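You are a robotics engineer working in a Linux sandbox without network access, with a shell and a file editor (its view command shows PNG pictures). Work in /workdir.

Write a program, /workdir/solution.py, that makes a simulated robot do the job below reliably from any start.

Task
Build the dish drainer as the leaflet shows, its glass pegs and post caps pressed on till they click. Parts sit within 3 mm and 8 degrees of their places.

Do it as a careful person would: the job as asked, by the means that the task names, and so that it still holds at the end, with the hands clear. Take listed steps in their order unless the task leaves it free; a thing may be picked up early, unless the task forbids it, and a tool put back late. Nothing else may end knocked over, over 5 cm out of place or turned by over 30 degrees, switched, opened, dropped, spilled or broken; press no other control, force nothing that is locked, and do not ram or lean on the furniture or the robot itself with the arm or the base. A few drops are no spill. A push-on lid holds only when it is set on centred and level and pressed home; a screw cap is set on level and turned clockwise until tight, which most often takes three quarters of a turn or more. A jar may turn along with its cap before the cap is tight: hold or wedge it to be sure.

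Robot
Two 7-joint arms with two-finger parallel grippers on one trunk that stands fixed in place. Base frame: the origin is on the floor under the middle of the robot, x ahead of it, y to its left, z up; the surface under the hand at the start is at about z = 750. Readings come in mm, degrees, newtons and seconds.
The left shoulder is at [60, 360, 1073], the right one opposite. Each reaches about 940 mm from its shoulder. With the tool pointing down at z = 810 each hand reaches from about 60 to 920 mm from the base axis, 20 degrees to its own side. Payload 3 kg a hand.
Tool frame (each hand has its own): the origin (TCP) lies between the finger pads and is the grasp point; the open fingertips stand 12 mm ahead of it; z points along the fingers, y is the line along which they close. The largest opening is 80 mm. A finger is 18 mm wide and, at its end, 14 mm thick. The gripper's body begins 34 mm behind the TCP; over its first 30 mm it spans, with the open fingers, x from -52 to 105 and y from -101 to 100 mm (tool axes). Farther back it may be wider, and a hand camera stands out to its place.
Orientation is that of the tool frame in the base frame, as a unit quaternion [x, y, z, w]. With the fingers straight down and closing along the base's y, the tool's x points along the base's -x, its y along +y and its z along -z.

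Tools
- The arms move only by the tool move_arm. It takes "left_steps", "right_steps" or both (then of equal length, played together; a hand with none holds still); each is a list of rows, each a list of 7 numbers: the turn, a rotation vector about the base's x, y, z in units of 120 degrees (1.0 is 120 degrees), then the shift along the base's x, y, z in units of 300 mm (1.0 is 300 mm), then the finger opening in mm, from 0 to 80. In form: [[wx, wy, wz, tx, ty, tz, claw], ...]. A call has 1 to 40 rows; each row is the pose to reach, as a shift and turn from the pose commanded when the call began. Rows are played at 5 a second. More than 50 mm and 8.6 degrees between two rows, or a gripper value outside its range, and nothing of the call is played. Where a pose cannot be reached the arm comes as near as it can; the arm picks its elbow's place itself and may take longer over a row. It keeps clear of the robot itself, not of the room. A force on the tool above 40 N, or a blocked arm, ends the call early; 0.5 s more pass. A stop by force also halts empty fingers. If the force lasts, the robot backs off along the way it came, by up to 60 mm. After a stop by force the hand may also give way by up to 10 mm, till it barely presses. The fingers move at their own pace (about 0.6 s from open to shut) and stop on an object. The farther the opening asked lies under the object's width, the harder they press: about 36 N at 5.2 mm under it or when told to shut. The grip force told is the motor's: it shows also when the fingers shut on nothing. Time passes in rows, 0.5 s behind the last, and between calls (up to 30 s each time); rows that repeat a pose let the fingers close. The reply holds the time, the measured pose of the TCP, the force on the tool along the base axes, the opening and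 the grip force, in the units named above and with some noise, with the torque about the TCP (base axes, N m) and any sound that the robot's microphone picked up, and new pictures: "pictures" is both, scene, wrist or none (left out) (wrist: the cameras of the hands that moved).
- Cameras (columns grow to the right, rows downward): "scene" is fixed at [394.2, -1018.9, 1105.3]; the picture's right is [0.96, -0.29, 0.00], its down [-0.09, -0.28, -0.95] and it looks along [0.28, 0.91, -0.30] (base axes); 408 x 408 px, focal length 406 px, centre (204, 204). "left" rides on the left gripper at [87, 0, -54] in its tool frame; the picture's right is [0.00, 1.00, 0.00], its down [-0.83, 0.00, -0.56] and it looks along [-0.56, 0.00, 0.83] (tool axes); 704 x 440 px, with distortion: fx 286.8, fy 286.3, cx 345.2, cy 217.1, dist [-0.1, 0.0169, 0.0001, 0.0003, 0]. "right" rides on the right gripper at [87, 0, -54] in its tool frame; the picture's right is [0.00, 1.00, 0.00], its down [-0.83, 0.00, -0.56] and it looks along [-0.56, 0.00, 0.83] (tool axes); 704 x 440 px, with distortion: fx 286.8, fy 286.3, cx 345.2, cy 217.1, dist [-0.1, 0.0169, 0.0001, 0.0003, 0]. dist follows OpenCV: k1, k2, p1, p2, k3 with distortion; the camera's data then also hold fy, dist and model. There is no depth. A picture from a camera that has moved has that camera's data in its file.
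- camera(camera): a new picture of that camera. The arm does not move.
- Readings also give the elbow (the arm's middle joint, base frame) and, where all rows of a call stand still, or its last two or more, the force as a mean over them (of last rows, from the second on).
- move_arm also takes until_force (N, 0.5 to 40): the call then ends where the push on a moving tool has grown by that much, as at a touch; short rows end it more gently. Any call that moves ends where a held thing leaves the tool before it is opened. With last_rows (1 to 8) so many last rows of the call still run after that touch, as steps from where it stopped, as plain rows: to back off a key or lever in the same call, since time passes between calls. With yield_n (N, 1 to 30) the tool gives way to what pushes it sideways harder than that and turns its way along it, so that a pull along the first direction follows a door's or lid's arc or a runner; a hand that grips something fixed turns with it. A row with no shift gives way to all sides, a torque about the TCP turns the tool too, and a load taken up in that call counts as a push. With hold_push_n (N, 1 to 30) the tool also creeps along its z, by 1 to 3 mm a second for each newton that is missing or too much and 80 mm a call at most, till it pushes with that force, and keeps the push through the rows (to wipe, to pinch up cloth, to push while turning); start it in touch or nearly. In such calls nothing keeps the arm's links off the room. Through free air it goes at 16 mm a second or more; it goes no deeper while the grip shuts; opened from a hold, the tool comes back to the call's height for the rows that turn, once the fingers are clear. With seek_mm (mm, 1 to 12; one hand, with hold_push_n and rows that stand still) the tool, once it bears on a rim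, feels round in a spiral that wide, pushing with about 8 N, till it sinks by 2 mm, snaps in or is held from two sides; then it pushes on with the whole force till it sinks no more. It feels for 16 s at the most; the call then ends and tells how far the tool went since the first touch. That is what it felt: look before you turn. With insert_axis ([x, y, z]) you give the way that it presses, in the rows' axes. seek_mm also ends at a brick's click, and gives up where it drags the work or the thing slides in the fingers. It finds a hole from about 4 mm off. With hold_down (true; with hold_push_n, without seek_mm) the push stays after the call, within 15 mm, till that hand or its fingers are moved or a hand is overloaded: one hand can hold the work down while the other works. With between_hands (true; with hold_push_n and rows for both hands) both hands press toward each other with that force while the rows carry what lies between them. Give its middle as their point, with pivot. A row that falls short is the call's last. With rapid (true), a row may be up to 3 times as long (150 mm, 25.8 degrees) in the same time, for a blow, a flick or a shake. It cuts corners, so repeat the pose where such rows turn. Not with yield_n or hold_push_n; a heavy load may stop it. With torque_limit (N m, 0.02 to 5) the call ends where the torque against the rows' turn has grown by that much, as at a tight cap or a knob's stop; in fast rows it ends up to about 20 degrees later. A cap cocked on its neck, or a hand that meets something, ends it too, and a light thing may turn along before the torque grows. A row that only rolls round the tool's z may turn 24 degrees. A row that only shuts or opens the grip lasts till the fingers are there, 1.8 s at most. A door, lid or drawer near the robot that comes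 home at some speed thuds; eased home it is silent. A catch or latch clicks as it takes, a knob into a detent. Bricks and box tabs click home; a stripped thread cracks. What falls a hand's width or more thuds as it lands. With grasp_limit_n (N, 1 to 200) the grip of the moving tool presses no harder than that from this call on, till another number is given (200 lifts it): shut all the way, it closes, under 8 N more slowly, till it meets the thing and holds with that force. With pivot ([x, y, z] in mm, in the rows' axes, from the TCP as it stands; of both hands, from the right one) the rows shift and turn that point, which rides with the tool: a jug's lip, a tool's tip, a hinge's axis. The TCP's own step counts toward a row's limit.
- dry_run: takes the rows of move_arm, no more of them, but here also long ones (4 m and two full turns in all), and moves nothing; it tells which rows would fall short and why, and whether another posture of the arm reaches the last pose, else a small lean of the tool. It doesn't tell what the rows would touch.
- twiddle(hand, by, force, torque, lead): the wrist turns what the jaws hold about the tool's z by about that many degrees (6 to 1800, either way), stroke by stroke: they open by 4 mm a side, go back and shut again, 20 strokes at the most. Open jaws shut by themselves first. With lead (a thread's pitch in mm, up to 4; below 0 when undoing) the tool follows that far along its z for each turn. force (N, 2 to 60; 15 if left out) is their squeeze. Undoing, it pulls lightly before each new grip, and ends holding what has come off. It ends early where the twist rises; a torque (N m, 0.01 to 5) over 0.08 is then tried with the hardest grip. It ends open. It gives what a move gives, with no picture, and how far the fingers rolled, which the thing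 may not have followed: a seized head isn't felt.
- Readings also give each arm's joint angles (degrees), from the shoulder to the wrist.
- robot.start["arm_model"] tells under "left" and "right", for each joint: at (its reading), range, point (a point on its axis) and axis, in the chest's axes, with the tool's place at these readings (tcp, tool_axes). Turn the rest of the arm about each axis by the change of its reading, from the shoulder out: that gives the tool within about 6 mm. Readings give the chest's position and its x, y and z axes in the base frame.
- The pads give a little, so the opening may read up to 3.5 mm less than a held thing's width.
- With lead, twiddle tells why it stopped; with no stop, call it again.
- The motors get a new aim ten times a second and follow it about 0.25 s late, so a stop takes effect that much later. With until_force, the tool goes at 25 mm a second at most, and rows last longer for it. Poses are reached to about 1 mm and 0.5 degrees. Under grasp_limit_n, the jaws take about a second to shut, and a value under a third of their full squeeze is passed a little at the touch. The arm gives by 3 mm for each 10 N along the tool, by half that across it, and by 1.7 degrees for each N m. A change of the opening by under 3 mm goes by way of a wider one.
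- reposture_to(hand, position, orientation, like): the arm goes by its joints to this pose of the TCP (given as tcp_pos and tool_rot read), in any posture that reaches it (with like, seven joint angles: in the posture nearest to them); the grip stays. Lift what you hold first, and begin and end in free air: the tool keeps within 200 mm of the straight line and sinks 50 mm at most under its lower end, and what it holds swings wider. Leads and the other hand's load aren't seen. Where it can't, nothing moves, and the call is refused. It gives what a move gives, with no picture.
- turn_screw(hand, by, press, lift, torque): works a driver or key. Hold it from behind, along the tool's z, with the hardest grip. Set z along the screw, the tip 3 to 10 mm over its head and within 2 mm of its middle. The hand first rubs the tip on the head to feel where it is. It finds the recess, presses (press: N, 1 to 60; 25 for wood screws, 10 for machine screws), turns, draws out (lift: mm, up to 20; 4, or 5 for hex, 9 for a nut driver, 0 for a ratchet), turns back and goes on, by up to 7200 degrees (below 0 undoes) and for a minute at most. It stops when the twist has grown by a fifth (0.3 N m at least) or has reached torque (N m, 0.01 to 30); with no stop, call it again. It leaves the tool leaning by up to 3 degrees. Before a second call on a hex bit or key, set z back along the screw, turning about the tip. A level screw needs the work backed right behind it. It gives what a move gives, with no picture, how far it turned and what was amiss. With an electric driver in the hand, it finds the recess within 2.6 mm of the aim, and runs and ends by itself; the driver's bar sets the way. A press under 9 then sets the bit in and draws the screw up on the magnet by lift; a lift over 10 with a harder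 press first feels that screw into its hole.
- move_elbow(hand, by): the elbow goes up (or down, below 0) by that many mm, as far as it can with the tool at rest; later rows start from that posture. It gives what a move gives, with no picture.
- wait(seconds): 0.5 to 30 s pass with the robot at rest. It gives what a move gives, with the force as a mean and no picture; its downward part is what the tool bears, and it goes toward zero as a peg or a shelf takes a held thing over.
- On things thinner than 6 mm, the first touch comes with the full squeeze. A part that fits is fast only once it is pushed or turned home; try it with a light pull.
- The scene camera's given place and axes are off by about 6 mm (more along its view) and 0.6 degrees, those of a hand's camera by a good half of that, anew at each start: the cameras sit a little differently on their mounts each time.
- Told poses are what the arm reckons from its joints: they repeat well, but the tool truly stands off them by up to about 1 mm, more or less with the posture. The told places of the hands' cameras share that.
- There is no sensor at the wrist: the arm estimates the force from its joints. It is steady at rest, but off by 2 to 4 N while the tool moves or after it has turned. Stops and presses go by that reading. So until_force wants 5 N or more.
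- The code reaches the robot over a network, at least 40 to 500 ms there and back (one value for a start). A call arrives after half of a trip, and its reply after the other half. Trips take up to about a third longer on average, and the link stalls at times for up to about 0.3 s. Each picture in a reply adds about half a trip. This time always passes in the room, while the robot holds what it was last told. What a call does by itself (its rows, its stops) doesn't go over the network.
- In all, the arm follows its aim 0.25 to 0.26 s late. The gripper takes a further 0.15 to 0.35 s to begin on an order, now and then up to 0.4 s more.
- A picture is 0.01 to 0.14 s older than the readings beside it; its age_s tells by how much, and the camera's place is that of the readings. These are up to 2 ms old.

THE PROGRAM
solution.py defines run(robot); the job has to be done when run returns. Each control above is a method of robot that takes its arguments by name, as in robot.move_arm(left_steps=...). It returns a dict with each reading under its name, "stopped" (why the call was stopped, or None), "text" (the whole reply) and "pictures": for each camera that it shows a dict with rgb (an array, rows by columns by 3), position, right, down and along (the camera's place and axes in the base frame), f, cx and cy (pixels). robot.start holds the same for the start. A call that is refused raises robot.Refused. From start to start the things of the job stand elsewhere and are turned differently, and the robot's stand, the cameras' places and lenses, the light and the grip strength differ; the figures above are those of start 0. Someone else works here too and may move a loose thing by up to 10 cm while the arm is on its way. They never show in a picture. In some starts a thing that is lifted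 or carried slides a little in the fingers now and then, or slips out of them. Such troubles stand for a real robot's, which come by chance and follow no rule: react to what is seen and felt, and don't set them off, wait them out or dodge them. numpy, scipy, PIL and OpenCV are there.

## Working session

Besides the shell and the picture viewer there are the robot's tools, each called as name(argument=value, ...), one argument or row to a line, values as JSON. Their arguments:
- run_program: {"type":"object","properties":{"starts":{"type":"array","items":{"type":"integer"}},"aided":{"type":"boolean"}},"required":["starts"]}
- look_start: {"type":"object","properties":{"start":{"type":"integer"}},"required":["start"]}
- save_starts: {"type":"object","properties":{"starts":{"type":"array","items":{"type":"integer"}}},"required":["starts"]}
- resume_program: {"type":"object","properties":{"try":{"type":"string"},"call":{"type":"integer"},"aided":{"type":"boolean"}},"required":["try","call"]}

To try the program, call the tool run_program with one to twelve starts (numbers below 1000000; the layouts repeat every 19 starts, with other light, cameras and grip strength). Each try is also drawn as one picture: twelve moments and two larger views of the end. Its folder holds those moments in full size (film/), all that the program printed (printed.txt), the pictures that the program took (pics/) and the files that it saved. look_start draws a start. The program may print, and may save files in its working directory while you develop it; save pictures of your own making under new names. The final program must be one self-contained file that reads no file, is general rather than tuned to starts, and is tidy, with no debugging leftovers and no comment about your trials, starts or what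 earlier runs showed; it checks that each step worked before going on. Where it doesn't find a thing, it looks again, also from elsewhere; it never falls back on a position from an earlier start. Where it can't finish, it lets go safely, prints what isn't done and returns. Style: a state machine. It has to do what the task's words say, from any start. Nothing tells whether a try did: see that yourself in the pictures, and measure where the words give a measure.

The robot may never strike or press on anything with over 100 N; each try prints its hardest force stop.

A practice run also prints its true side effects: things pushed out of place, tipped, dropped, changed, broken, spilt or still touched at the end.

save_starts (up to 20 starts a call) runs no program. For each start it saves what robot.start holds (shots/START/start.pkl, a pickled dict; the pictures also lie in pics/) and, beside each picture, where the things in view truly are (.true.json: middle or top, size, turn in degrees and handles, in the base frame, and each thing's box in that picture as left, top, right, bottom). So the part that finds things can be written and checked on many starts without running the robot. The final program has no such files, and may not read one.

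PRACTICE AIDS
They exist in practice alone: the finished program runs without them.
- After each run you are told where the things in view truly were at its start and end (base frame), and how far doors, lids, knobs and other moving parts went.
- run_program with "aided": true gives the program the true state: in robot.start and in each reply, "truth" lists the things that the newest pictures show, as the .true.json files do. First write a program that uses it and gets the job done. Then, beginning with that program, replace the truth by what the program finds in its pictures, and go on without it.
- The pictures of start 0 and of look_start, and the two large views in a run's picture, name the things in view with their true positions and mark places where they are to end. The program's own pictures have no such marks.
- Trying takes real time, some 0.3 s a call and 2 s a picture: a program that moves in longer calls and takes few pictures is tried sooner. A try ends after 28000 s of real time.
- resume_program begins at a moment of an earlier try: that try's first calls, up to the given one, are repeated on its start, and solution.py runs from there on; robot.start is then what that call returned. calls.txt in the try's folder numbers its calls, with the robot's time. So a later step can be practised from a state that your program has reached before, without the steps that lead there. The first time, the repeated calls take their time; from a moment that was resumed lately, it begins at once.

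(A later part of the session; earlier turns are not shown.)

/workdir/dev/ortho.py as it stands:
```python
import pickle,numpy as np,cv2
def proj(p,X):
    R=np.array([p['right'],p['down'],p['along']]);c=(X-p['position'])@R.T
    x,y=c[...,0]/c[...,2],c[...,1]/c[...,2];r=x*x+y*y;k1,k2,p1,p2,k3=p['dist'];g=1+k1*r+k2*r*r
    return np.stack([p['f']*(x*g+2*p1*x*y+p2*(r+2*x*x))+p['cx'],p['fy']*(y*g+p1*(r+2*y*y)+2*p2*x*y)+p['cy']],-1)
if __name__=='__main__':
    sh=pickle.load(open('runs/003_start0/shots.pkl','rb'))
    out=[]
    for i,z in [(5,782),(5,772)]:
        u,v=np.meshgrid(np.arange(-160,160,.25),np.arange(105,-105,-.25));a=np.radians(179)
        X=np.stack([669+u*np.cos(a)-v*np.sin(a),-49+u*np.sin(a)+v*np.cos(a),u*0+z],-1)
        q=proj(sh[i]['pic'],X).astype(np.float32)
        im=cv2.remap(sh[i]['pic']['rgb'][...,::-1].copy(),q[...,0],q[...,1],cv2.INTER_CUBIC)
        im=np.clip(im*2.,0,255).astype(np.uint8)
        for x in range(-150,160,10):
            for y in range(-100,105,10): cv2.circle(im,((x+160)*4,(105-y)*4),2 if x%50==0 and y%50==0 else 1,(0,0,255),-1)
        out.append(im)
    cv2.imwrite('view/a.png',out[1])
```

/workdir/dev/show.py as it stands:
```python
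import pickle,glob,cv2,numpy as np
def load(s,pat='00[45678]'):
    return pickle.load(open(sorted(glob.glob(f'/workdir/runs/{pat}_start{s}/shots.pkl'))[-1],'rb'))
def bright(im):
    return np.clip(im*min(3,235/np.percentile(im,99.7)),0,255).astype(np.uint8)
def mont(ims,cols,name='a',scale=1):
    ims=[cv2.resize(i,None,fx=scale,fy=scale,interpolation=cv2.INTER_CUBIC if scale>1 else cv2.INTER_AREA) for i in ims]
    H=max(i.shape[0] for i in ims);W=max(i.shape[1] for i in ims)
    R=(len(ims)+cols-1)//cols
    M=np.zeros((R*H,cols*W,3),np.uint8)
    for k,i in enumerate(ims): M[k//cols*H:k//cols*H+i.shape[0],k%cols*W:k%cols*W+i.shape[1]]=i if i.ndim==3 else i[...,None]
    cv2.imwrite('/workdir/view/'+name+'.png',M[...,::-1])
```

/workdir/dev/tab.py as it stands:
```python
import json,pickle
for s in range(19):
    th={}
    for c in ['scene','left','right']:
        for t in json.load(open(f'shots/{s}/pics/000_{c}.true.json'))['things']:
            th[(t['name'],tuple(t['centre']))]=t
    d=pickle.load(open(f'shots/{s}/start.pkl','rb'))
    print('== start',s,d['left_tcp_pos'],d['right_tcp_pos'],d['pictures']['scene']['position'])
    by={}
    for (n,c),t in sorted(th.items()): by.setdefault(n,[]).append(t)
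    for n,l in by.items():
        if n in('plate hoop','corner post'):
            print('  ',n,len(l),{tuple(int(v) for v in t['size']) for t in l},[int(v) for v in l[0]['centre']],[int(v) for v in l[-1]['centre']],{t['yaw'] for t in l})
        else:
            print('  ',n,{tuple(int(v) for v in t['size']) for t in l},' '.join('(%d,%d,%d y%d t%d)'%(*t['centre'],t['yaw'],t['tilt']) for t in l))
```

View /workdir/view/a.png

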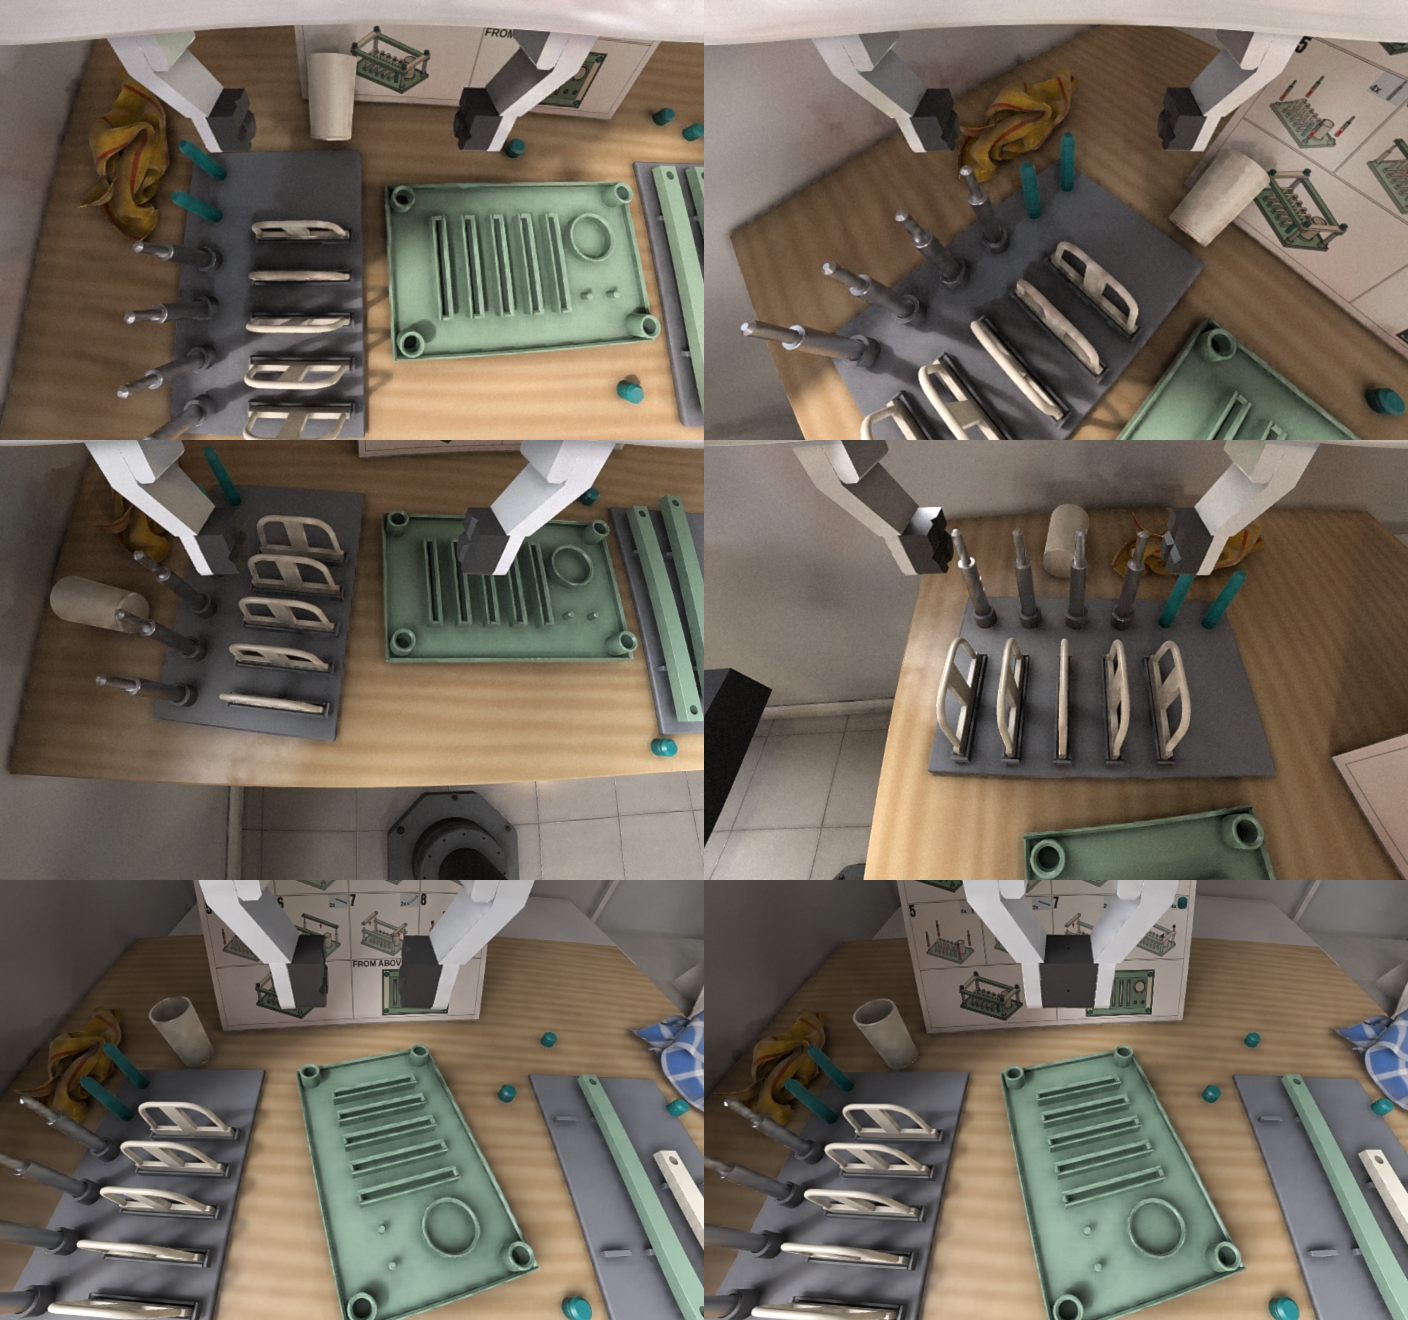

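run_program(
  starts=[0,4,7,8,10,13,15,16,17,18],
  aided=true,
)

```text
start 0: the program ran to its end; ended at 78 s after 30 calls; force stops 0; side effects: none; picture: runs/005_start0/film.png
truly, at the start (base frame, mm): drainer base middle [669.0, -49.0, 766.0], turned 179.0 degrees; plate hoop middle [527.0, 197.0, 795.0], turned 0.0 degrees; plate hoop middle [572.0, 197.0, 795.0], turned 0.0 degrees; plate hoop middle [617.0, 197.0, 795.0], turned 0.0 degrees; plate hoop middle [662.0, 197.0, 795.0], turned 0.0 degrees; plate hoop middle [707.0, 197.0, 795.0], turned 0.0 degrees; cutlery cup middle [797.0, 248.0, 802.0], turned -2.0 degrees; corner post middle [525.0, 303.0, 817.0], turned 90.0 degrees; corner post middle [577.0, 303.0, 817.0], turned 90.0 degrees; corner post middle [629.0, 303.0, 817.0], turned 90.0 degrees; corner post middle [681.0, 303.0, 817.0], turned 90.0 degrees; long rail middle [654.0, -223.0, 761.0], turned 164.0 degrees; short rail middle [585.0, -381.0, 772.0], turned -91.0 degrees; long rail middle [646.0, -323.0, 772.0], turned -1.0 degrees; short rail middle [569.0, -520.0, 756.0], turned 122.0 degrees; glass peg middle [733.0, 303.0, 798.0], turned 90.0 degrees
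truly, at the end (base frame, mm): drainer base middle [669.0, -49.0, 766.0], turned 179.0 degrees; plate hoop middle [527.0, 197.0, 795.0], turned 0.0 degrees; plate hoop middle [572.0, 197.0, 795.0], turned 0.0 degrees; plate hoop middle [617.0, 197.0, 795.0], turned 0.0 degrees; plate hoop middle [662.0, 197.0, 795.0], turned 0.0 degrees; plate hoop middle [707.0, 197.0, 795.0], turned 0.0 degrees; cutlery cup middle [797.0, 248.0, 802.0], turned -2.0 degrees; corner post middle [525.0, 303.0, 817.0], turned 90.0 degrees; corner post middle [577.0, 303.0, 817.0], turned 90.0 degrees; corner post middle [629.0, 303.0, 817.0], turned 90.0 degrees; corner post middle [681.0, 303.0, 817.0], turned 90.0 degrees; long rail middle [654.0, -223.0, 761.0], turned 164.0 degrees; short rail middle [585.0, -381.0, 772.0], turned -91.0 degrees; long rail middle [646.0, -323.0, 772.0], turned -1.0 degrees; short rail middle [569.0, -520.0, 756.0], turned 122.0 degrees; glass peg middle [733.0, 303.0, 798.0], turned 90.0 degrees

start 4: the program ran to its end; ended at 81 s after 30 calls; force stops 0; side effects: none; picture: runs/005_start4/film.png
truly, at the start (base frame, mm): drainer base middle [561.0, -29.0, 766.0], turned 169.0 degrees; plate hoop middle [452.0, 215.0, 795.0], turned 1.0 degrees; plate hoop middle [497.0, 216.0, 795.0], turned 1.0 degrees; plate hoop middle [542.0, 217.0, 795.0], turned 1.0 degrees; plate hoop middle [587.0, 218.0, 795.0], turned 1.0 degrees; plate hoop middle [632.0, 219.0, 795.0], turned 1.0 degrees; cutlery cup middle [434.0, 450.0, 794.0], turned 174.0 degrees; corner post middle [447.0, 321.0, 817.0], turned 91.0 degrees; corner post middle [499.0, 322.0, 817.0], turned 91.0 degrees; corner post middle [551.0, 323.0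, 817.0], turned 91.0 degrees; corner post middle [603.0, 325.0, 817.0], turned 91.0 degrees; long rail middle [541.0, -202.0, 772.0], turned -3.0 degrees; short rail middle [497.0, -473.0, 756.0], turned -133.0 degrees; long rail middle [538.0, -254.0, 772.0], turned -3.0 degrees; short rail middle [473.0, -363.0, 772.0], turned -93.0 degrees; glass peg middle [655.0, 326.0, 798.0], turned 91.0 degrees
truly, at the end (base frame, mm): drainer base middle [561.0, -29.0, 766.0], turned 169.0 degrees; plate hoop middle [452.0, 215.0, 795.0], turned 1.0 degrees; plate hoop middle [497.0, 216.0, 795.0], turned 1.0 degrees; plate hoop middle [542.0, 217.0, 795.0], turned 1.0 degrees; plate hoop middle [587.0, 218.0, 795.0], turned 1.0 degrees; plate hoop middle [632.0, 219.0, 795.0], turned 1.0 degrees; cutlery cup middle [434.0, 450.0, 794.0], turned 174.0 degrees; corner post middle [447.0, 321.0, 817.0], turned 91.0 degrees; corner post middle [499.0, 322.0, 817.0], turned 91.0 degrees; corner post middle [551.0, 323.0, 817.0], turned 91.0 degrees; corner post middle [603.0, 325.0, 817.0], turned 91.0 degrees; long rail middle [541.0, -202.0, 772.0], turned -3.0 degrees; short rail middle [497.0, -473.0, 756.0], turned -133.0 degrees; long rail middle [538.0, -254.0, 772.0], turned -3.0 degrees; short rail middle [473.0, -363.0, 772.0], turned -93.0 degrees; glass peg middle [655.0, 326.0, 798.0], turned 91.0 degrees

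start 7: the program ran to its end; ended at 77 s after 30 calls; force stops 0; side effects: none; picture: runs/005_start7/film.png
truly, at the start (base frame, mm): drainer base middle [630.0, 97.0, 766.0], turned -90.0 degrees; plate hoop middle [488.0, 348.0, 795.0], turned -3.0 degrees; plate hoop middle [533.0, 346.0, 795.0], turned -3.0 degrees; plate hoop middle [578.0, 343.0, 795.0], turned -3.0 degrees; plate hoop middle [623.0, 341.0, 795.0], turned -3.0 degrees; plate hoop middle [667.0, 338.0, 795.0], turned -3.0 degrees; cutlery cup middle [782.0, 215.0, 794.0], turned -23.0 degrees; corner post middle [491.0, 454.0, 817.0], turned 87.0 degrees; corner post middle [543.0, 451.0, 817.0], turned 87.0 degrees; corner post middle [595.0, 448.0, 817.0], turned 87.0 degrees; corner post middle [647.0, 446.0, 817.0], turned 87.0 degrees; long rail middle [668.0, -98.0, 772.0], turned 180.0 degrees; short rail middle [557.0, -222.0, 772.0], turned -90.0 degrees; long rail middle [617.0, -163.0, 772.0], turned 0.0 degrees; short rail middle [534.0, -336.0, 756.0], turned 101.0 degrees; glass peg middle [699.0, 443.0, 798.0], turned 87.0 degrees
truly, at the end (base frame, mm): drainer base middle [630.0, 97.0, 766.0], turned -90.0 degrees; plate hoop middle [488.0, 348.0, 795.0], turned -3.0 degrees; plate hoop middle [533.0, 346.0, 795.0], turned -3.0 degrees; plate hoop middle [578.0, 343.0, 795.0], turned -3.0 degrees; plate hoop middle [623.0, 341.0, 795.0], turned -3.0 degrees; plate hoop middle [667.0, 338.0, 795.0], turned -3.0 degrees; cutlery cup middle [782.0, 215.0, 794.0], turned -23.0 degrees; corner post middle [491.0, 454.0, 817.0], turned 87.0 degrees; corner post middle [543.0, 451.0, 817.0], turned 87.0 degrees; corner post middle [595.0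, 448.0, 817.0], turned 87.0 degrees; corner post middle [647.0, 446.0, 817.0], turned 87.0 degrees; long rail middle [668.0, -98.0, 772.0], turned 180.0 degrees; short rail middle [557.0, -222.0, 772.0], turned -90.0 degrees; long rail middle [617.0, -163.0, 772.0], turned 0.0 degrees; short rail middle [534.0, -336.0, 756.0], turned 101.0 degrees; glass peg middle [699.0, 443.0, 798.0], turned 87.0 degrees

start 8: the program ran to its end; ended at 72 s after 30 calls; force stops 0; side effects: none; picture: runs/005_start8/film.png
truly, at the start (base frame, mm): drainer base middle [673.0, 157.0, 766.0], turned 10.0 degrees; plate hoop middle [527.0, 397.0, 795.0], turned 0.0 degrees; plate hoop middle [572.0, 397.0, 795.0], turned 0.0 degrees; plate hoop middle [617.0, 397.0, 795.0], turned 0.0 degrees; plate hoop middle [662.0, 397.0, 795.0], turned 0.0 degrees; plate hoop middle [707.0, 397.0, 795.0], turned 0.0 degrees; cutlery cup middle [843.0, 440.0, 797.0], turned -6.0 degrees; corner post middle [525.0, 503.0, 817.0], turned 90.0 degrees; corner post middle [577.0, 503.0, 817.0], turned 90.0 degrees; corner post middle [629.0, 503.0, 817.0], turned 90.0 degrees; corner post middle [681.0, 503.0, 817.0], turned 90.0 degrees; long rail middle [646.0, -67.0, 772.0], turned -1.0 degrees; short rail middle [692.0, -187.0, 769.0], turned 77.0 degrees; long rail middle [645.0, -119.0, 772.0], turned -1.0 degrees; short rail middle [526.0, -297.0, 765.0], turned 6.0 degrees; glass peg middle [733.0, 503.0, 798.0], turned 90.0 degrees
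truly, at the end (base frame, mm): drainer base middle [673.0, 157.0, 766.0], turned 10.0 degrees; plate hoop middle [527.0, 397.0, 795.0], turned 0.0 degrees; plate hoop middle [572.0, 397.0, 795.0], turned 0.0 degrees; plate hoop middle [617.0, 397.0, 795.0], turned 0.0 degrees; plate hoop middle [662.0, 397.0, 795.0], turned 0.0 degrees; plate hoop middle [707.0, 397.0, 795.0], turned 0.0 degrees; cutlery cup middle [843.0, 440.0, 797.0], turned -6.0 degrees; corner post middle [577.0, 503.0, 817.0], turned 90.0 degrees; corner post middle [629.0, 503.0, 817.0], turned 90.0 degrees; corner post middle [681.0, 503.0, 817.0], turned 90.0 degrees; long rail middle [646.0, -67.0, 772.0], turned -1.0 degrees; short rail middle [692.0, -187.0, 769.0], turned 77.0 degrees; long rail middle [645.0, -119.0, 772.0], turned -1.0 degrees; short rail middle [526.0, -297.0, 765.0], turned 6.0 degrees; glass peg middle [733.0, 503.0, 798.0], turned 90.0 degrees; glass peg middle [785.0, 503.0, 798.0], turned 90.0 degrees

start 10: the program ran to its end; ended at 81 s after 30 calls; force stops 0; side effects: none; picture: runs/005_start10/film.png
truly, at the start (base frame, mm): drainer base middle [643.0, -80.0, 766.0], turned 177.0 degrees; plate hoop middle [478.0, 209.0, 795.0], turned -2.0 degrees; plate hoop middle [523.0, 207.0, 795.0], turned -2.0 degrees; plate hoop middle [568.0, 205.0, 795.0], turned -2.0 degrees; plate hoop middle [613.0, 203.0, 795.0], turned -2.0 degrees; plate hoop middle [658.0, 201.0, 795.0], turned -2.0 degrees; cutlery cup middle [668.0, 73.0, 794.0], turned 15.0 degrees; corner post middle [480.0, 315.0, 817.0], turned 88.0 degrees; corner post middle [532.0, 313.0, 817.0], turned 88.0 degrees; corner post middle [584.0, 311.0, 817.0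], turned 88.0 degrees; corner post middle [636.0, 308.0, 817.0], turned 88.0 degrees; long rail middle [561.0, -230.0, 761.0], turned -3.0 degrees; short rail middle [542.0, -370.0, 772.0], turned -93.0 degrees; long rail middle [605.0, -315.0, 772.0], turned -3.0 degrees; short rail middle [622.0, -415.0, 770.0], turned 89.0 degrees; glass peg middle [688.0, 306.0, 798.0], turned 88.0 degrees
truly, at the end (base frame, mm): drainer base middle [643.0, -80.0, 766.0], turned 177.0 degrees; plate hoop middle [478.0, 209.0, 795.0], turned -2.0 degrees; plate hoop middle [523.0, 207.0, 795.0], turned -2.0 degrees; plate hoop middle [568.0, 205.0, 795.0], turned -2.0 degrees; plate hoop middle [613.0, 203.0, 795.0], turned -2.0 degrees; plate hoop middle [658.0, 201.0, 795.0], turned -2.0 degrees; cutlery cup middle [668.0, 73.0, 794.0], turned 15.0 degrees; corner post middle [480.0, 315.0, 817.0], turned 88.0 degrees; corner post middle [532.0, 313.0, 817.0], turned 88.0 degrees; corner post middle [584.0, 311.0, 817.0], turned 88.0 degrees; corner post middle [636.0, 308.0, 817.0], turned 88.0 degrees; long rail middle [561.0, -230.0, 761.0], turned -3.0 degrees; short rail middle [542.0, -370.0, 772.0], turned -93.0 degrees; long rail middle [605.0, -315.0, 772.0], turned -3.0 degrees; short rail middle [622.0, -415.0, 770.0], turned 89.0 degrees; glass peg middle [688.0, 306.0, 798.0], turned 88.0 degrees

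start 13: the program ran to its end; ended at 72 s after 30 calls; force stops 0; side effects: none; picture: runs/005_start13/film.png
truly, at the start (base frame, mm): drainer base middle [649.0, -4.0, 766.0], turned -91.0 degrees; plate hoop middle [506.0, 231.0, 795.0], turned 5.0 degrees; plate hoop middle [551.0, 235.0, 795.0], turned 5.0 degrees; plate hoop middle [596.0, 238.0, 795.0], turned 5.0 degrees; plate hoop middle [641.0, 242.0, 795.0], turned 5.0 degrees; plate hoop middle [686.0, 246.0, 795.0], turned 5.0 degrees; cutlery cup middle [477.0, 88.0, 794.0], turned 27.0 degrees; corner post middle [496.0, 337.0, 817.0], turned 95.0 degrees; corner post middle [548.0, 341.0, 817.0], turned 95.0 degrees; corner post middle [600.0, 345.0, 817.0], turned 95.0 degrees; corner post middle [651.0, 349.0, 817.0], turned 95.0 degrees; long rail middle [553.0, -198.0, 772.0], turned -3.0 degrees; short rail middle [526.0, -317.0, 772.0], turned -93.0 degrees; long rail middle [590.0, -262.0, 772.0], turned -3.0 degrees; short rail middle [493.0, -421.0, 761.0], turned 62.0 degrees; glass peg middle [703.0, 353.0, 798.0], turned 95.0 degrees
truly, at the end (base frame, mm): drainer base middle [649.0, -4.0, 766.0], turned -91.0 degrees; plate hoop middle [506.0, 231.0, 795.0], turned 5.0 degrees; plate hoop middle [551.0, 235.0, 795.0], turned 5.0 degrees; plate hoop middle [596.0, 238.0, 795.0], turned 5.0 degrees; plate hoop middle [641.0, 242.0, 795.0], turned 5.0 degrees; plate hoop middle [686.0, 246.0, 795.0], turned 5.0 degrees; cutlery cup middle [477.0, 88.0, 794.0], turned 27.0 degrees; corner post middle [496.0, 337.0, 817.0], turned 95.0 degrees; corner post middle [548.0, 341.0, 817.0], turned 95.0 degrees; corner post middle [600.0, 345.0, 817.0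], turned 95.0 degrees; corner post middle [651.0, 349.0, 817.0], turned 95.0 degrees; long rail middle [553.0, -198.0, 772.0], turned -3.0 degrees; short rail middle [526.0, -317.0, 772.0], turned -93.0 degrees; long rail middle [590.0, -262.0, 772.0], turned -3.0 degrees; short rail middle [493.0, -421.0, 761.0], turned 62.0 degrees; glass peg middle [703.0, 353.0, 798.0], turned 95.0 degrees

start 15: the program ran to its end; ended at 79 s after 30 calls; force stops 0; side effects: none; picture: runs/005_start15/film.png
truly, at the start (base frame, mm): drainer base middle [676.0, -11.0, 766.0], turned -94.0 degrees; plate hoop middle [537.0, 256.0, 795.0], turned -5.0 degrees; plate hoop middle [582.0, 252.0, 795.0], turned -5.0 degrees; plate hoop middle [627.0, 249.0, 795.0], turned -5.0 degrees; plate hoop middle [672.0, 245.0, 795.0], turned -5.0 degrees; plate hoop middle [716.0, 242.0, 795.0], turned -5.0 degrees; cutlery cup middle [787.0, 269.0, 802.0], turned 90.0 degrees; corner post middle [544.0, 362.0, 817.0], turned 85.0 degrees; corner post middle [595.0, 358.0, 817.0], turned 85.0 degrees; corner post middle [647.0, 353.0, 817.0], turned 85.0 degrees; corner post middle [699.0, 349.0, 817.0], turned 85.0 degrees; long rail middle [586.0, -232.0, 772.0], turned 7.0 degrees; short rail middle [665.0, -389.0, 770.0], turned 66.0 degrees; long rail middle [640.0, -288.0, 772.0], turned 0.0 degrees; short rail middle [526.0, -475.0, 766.0], turned -3.0 degrees; glass peg middle [751.0, 345.0, 798.0], turned 85.0 degrees
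truly, at the end (base frame, mm): drainer base middle [676.0, -11.0, 766.0], turned -94.0 degrees; plate hoop middle [537.0, 256.0, 795.0], turned -5.0 degrees; plate hoop middle [582.0, 252.0, 795.0], turned -5.0 degrees; plate hoop middle [627.0, 249.0, 795.0], turned -5.0 degrees; plate hoop middle [672.0, 245.0, 795.0], turned -5.0 degrees; plate hoop middle [716.0, 242.0, 795.0], turned -5.0 degrees; cutlery cup middle [787.0, 269.0, 802.0], turned 90.0 degrees; corner post middle [544.0, 362.0, 817.0], turned 85.0 degrees; corner post middle [595.0, 358.0, 817.0], turned 85.0 degrees; corner post middle [647.0, 353.0, 817.0], turned 85.0 degrees; corner post middle [699.0, 349.0, 817.0], turned 85.0 degrees; long rail middle [586.0, -232.0, 772.0], turned 7.0 degrees; short rail middle [665.0, -389.0, 770.0], turned 66.0 degrees; long rail middle [640.0, -288.0, 772.0], turned 0.0 degrees; short rail middle [526.0, -475.0, 766.0], turned -3.0 degrees; glass peg middle [751.0, 345.0, 798.0], turned 85.0 degrees

start 16: the program ran to its end; ended at 74 s after 30 calls; force stops 0; side effects: none; picture: runs/005_start16/film.png
truly, at the start (base frame, mm): drainer base middle [698.0, 87.0, 766.0], turned -168.0 degrees; plate hoop middle [527.0, 297.0, 795.0], turned 0.0 degrees; plate hoop middle [572.0, 297.0, 795.0], turned 0.0 degrees; plate hoop middle [617.0, 297.0, 795.0], turned 0.0 degrees; plate hoop middle [662.0, 297.0, 795.0], turned 0.0 degrees; plate hoop middle [707.0, 297.0, 795.0], turned 0.0 degrees; cutlery cup middle [796.0, 287.0, 802.0], turned -143.0 degrees; corner post middle [525.0, 403.0, 817.0], turned 90.0 degrees; corner post middle [577.0, 403.0, 817.0], turned 90.0 degrees; corner post middle [629.0, 403.0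, 817.0], turned 90.0 degrees; corner post middle [681.0, 403.0, 817.0], turned 90.0 degrees; long rail middle [655.0, -161.0, 772.0], turned 0.0 degrees; short rail middle [498.0, -277.0, 764.0], turned -177.0 degrees; long rail middle [723.0, -212.0, 772.0], turned 174.0 degrees; short rail middle [563.0, -383.0, 762.0], turned -2.0 degrees; glass peg middle [733.0, 403.0, 798.0], turned 90.0 degrees
truly, at the end (base frame, mm): drainer base middle [698.0, 87.0, 766.0], turned -168.0 degrees; plate hoop middle [527.0, 297.0, 795.0], turned 0.0 degrees; plate hoop middle [572.0, 297.0, 795.0], turned 0.0 degrees; plate hoop middle [617.0, 297.0, 795.0], turned 0.0 degrees; plate hoop middle [662.0, 297.0, 795.0], turned 0.0 degrees; plate hoop middle [707.0, 297.0, 795.0], turned 0.0 degrees; cutlery cup middle [796.0, 287.0, 802.0], turned -143.0 degrees; corner post middle [525.0, 403.0, 817.0], turned 90.0 degrees; corner post middle [577.0, 403.0, 817.0], turned 90.0 degrees; corner post middle [629.0, 403.0, 817.0], turned 90.0 degrees; corner post middle [681.0, 403.0, 817.0], turned 90.0 degrees; long rail middle [655.0, -161.0, 772.0], turned 0.0 degrees; short rail middle [498.0, -277.0, 764.0], turned -177.0 degrees; long rail middle [723.0, -212.0, 772.0], turned 174.0 degrees; short rail middle [563.0, -383.0, 762.0], turned -2.0 degrees; glass peg middle [733.0, 403.0, 798.0], turned 90.0 degrees

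start 17: the program ran to its end; ended at 82 s after 30 calls; force stops 0; side effects: none; picture: runs/005_start17/film.png
truly, at the start (base frame, mm): drainer base middle [534.0, -5.0, 766.0], turned 1.0 degrees; plate hoop middle [385.0, 256.0, 795.0], turned 1.0 degrees; plate hoop middle [430.0, 257.0, 795.0], turned 1.0 degrees; plate hoop middle [475.0, 258.0, 795.0], turned 1.0 degrees; plate hoop middle [520.0, 259.0, 795.0], turned 1.0 degrees; plate hoop middle [565.0, 260.0, 795.0], turned 1.0 degrees; cutlery cup middle [671.0, 170.0, 794.0], turned 87.0 degrees; corner post middle [380.0, 362.0, 817.0], turned 91.0 degrees; corner post middle [432.0, 363.0, 817.0], turned 91.0 degrees; corner post middle [484.0, 364.0, 817.0], turned 91.0 degrees; corner post middle [536.0, 366.0, 817.0], turned 91.0 degrees; long rail middle [524.0, -170.0, 756.0], turned -178.0 degrees; short rail middle [435.0, -434.0, 756.0], turned -99.0 degrees; long rail middle [555.0, -261.0, 772.0], turned 0.0 degrees; short rail middle [390.0, -331.0, 772.0], turned 102.0 degrees; glass peg middle [588.0, 367.0, 798.0], turned 91.0 degrees
truly, at the end (base frame, mm): drainer base middle [534.0, -5.0, 766.0], turned 1.0 degrees; plate hoop middle [385.0, 256.0, 795.0], turned 1.0 degrees; plate hoop middle [430.0, 257.0, 795.0], turned 1.0 degrees; plate hoop middle [475.0, 258.0, 795.0], turned 1.0 degrees; plate hoop middle [520.0, 259.0, 795.0], turned 1.0 degrees; plate hoop middle [565.0, 260.0, 795.0], turned 1.0 degrees; cutlery cup middle [671.0, 170.0, 794.0], turned 87.0 degrees; corner post middle [380.0, 362.0, 817.0], turned 91.0 degrees; corner post middle [432.0, 363.0, 817.0], turned 91.0 degrees; corner post middle [484.0, 364.0, 817.0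], turned 91.0 degrees; corner post middle [536.0, 366.0, 817.0], turned 91.0 degrees; long rail middle [524.0, -170.0, 756.0], turned -178.0 degrees; short rail middle [435.0, -434.0, 756.0], turned -99.0 degrees; long rail middle [555.0, -261.0, 772.0], turned 0.0 degrees; short rail middle [390.0, -331.0, 772.0], turned 102.0 degrees; glass peg middle [588.0, 367.0, 798.0], turned 91.0 degrees

start 18: the program ran to its end; ended at 77 s after 30 calls; force stops 0; side effects: none; picture: runs/005_start18/film.png
truly, at the start (base frame, mm): drainer base middle [627.0, 143.0, 766.0], turned -90.0 degrees; plate hoop middle [479.0, 382.0, 795.0], turned -1.0 degrees; plate hoop middle [524.0, 381.0, 795.0], turned -1.0 degrees; plate hoop middle [569.0, 381.0, 795.0], turned -1.0 degrees; plate hoop middle [614.0, 380.0, 795.0], turned -1.0 degrees; plate hoop middle [659.0, 380.0, 795.0], turned -1.0 degrees; cutlery cup middle [471.0, 140.0, 794.0], turned 143.0 degrees; corner post middle [478.0, 488.0, 817.0], turned 89.0 degrees; corner post middle [530.0, 487.0, 817.0], turned 89.0 degrees; corner post middle [582.0, 487.0, 817.0], turned 89.0 degrees; corner post middle [634.0, 486.0, 817.0], turned 89.0 degrees; long rail middle [598.0, -57.0, 772.0], turned -4.0 degrees; short rail middle [531.0, -163.0, 772.0], turned -94.0 degrees; long rail middle [595.0, -109.0, 772.0], turned -4.0 degrees; short rail middle [590.0, -314.0, 764.0], turned -170.0 degrees; glass peg middle [686.0, 486.0, 798.0], turned 89.0 degrees
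truly, at the end (base frame, mm): drainer base middle [627.0, 143.0, 766.0], turned -90.0 degrees; plate hoop middle [479.0, 382.0, 795.0], turned -1.0 degrees; plate hoop middle [524.0, 381.0, 795.0], turned -1.0 degrees; plate hoop middle [569.0, 381.0, 795.0], turned -1.0 degrees; plate hoop middle [614.0, 380.0, 795.0], turned -1.0 degrees; plate hoop middle [659.0, 380.0, 795.0], turned -1.0 degrees; cutlery cup middle [471.0, 140.0, 794.0], turned 143.0 degrees; corner post middle [478.0, 488.0, 817.0], turned 89.0 degrees; corner post middle [530.0, 487.0, 817.0], turned 89.0 degrees; corner post middle [582.0, 487.0, 817.0], turned 89.0 degrees; corner post middle [634.0, 486.0, 817.0], turned 89.0 degrees; long rail middle [598.0, -57.0, 772.0], turned -4.0 degrees; short rail middle [531.0, -163.0, 772.0], turned -94.0 degrees; long rail middle [595.0, -109.0, 772.0], turned -4.0 degrees; short rail middle [590.0, -314.0, 764.0], turned -170.0 degrees; glass peg middle [686.0, 486.0, 798.0], turned 89.0 degrees
```

```bash
cd /workdir
cd dev; python3 - <<'E'
from show import *
from ortho import proj
def crop(s,X,r,size=330):
    p=s['pic'];X=np.array(X,float);d=X-p['position'];L=np.linalg.norm(d);d/=L
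    u=np.cross(d,[0,0,1]);u/=np.linalg.norm(u);v=np.cross(d,u)
    a,b=np.meshgrid(np.linspace(-r,r,size),np.linspace(-r,r,size))
    q=proj(p,X+a[...,None]*u+b[...,None]*v).astype(np.float32)
    return bright(cv2.remap(p['rgb'],q[...,0],q[...,1],cv2.INTER_LANCZOS4))
a=load(11)['shots'];b=load(12)['shots'];c=load(1)['shots'];d=load(16)['shots'];e=load(7)['shots']
z=pickle.load(open('../runs/003_start0/shots.pkl','rb'))
f=lambda s,x,y:cv2.resize(bright(s['pic']['rgb'][::-1,::-1][y:y+110,x:x+110]),(330,330),interpolation=cv2.INTER_CUBIC)
mont([crop(e[16],[543,451,820],60),crop(e[16],[543,451,860],25),crop(z[13],[527,197,795],60),crop(e[17],[699,443,798],45),
crop(c[19],[798,345,794],55),crop(b[11],[600,630,776],55),crop(z[8],[533,28,770],25),crop(z[8],[580,-10,765],30),
crop(z[10],[826,-425,758],18),f(c[19],240,30),f(c[20],300,30),f(d[10],170,60)],4)
E
```

```text
(no output)
```

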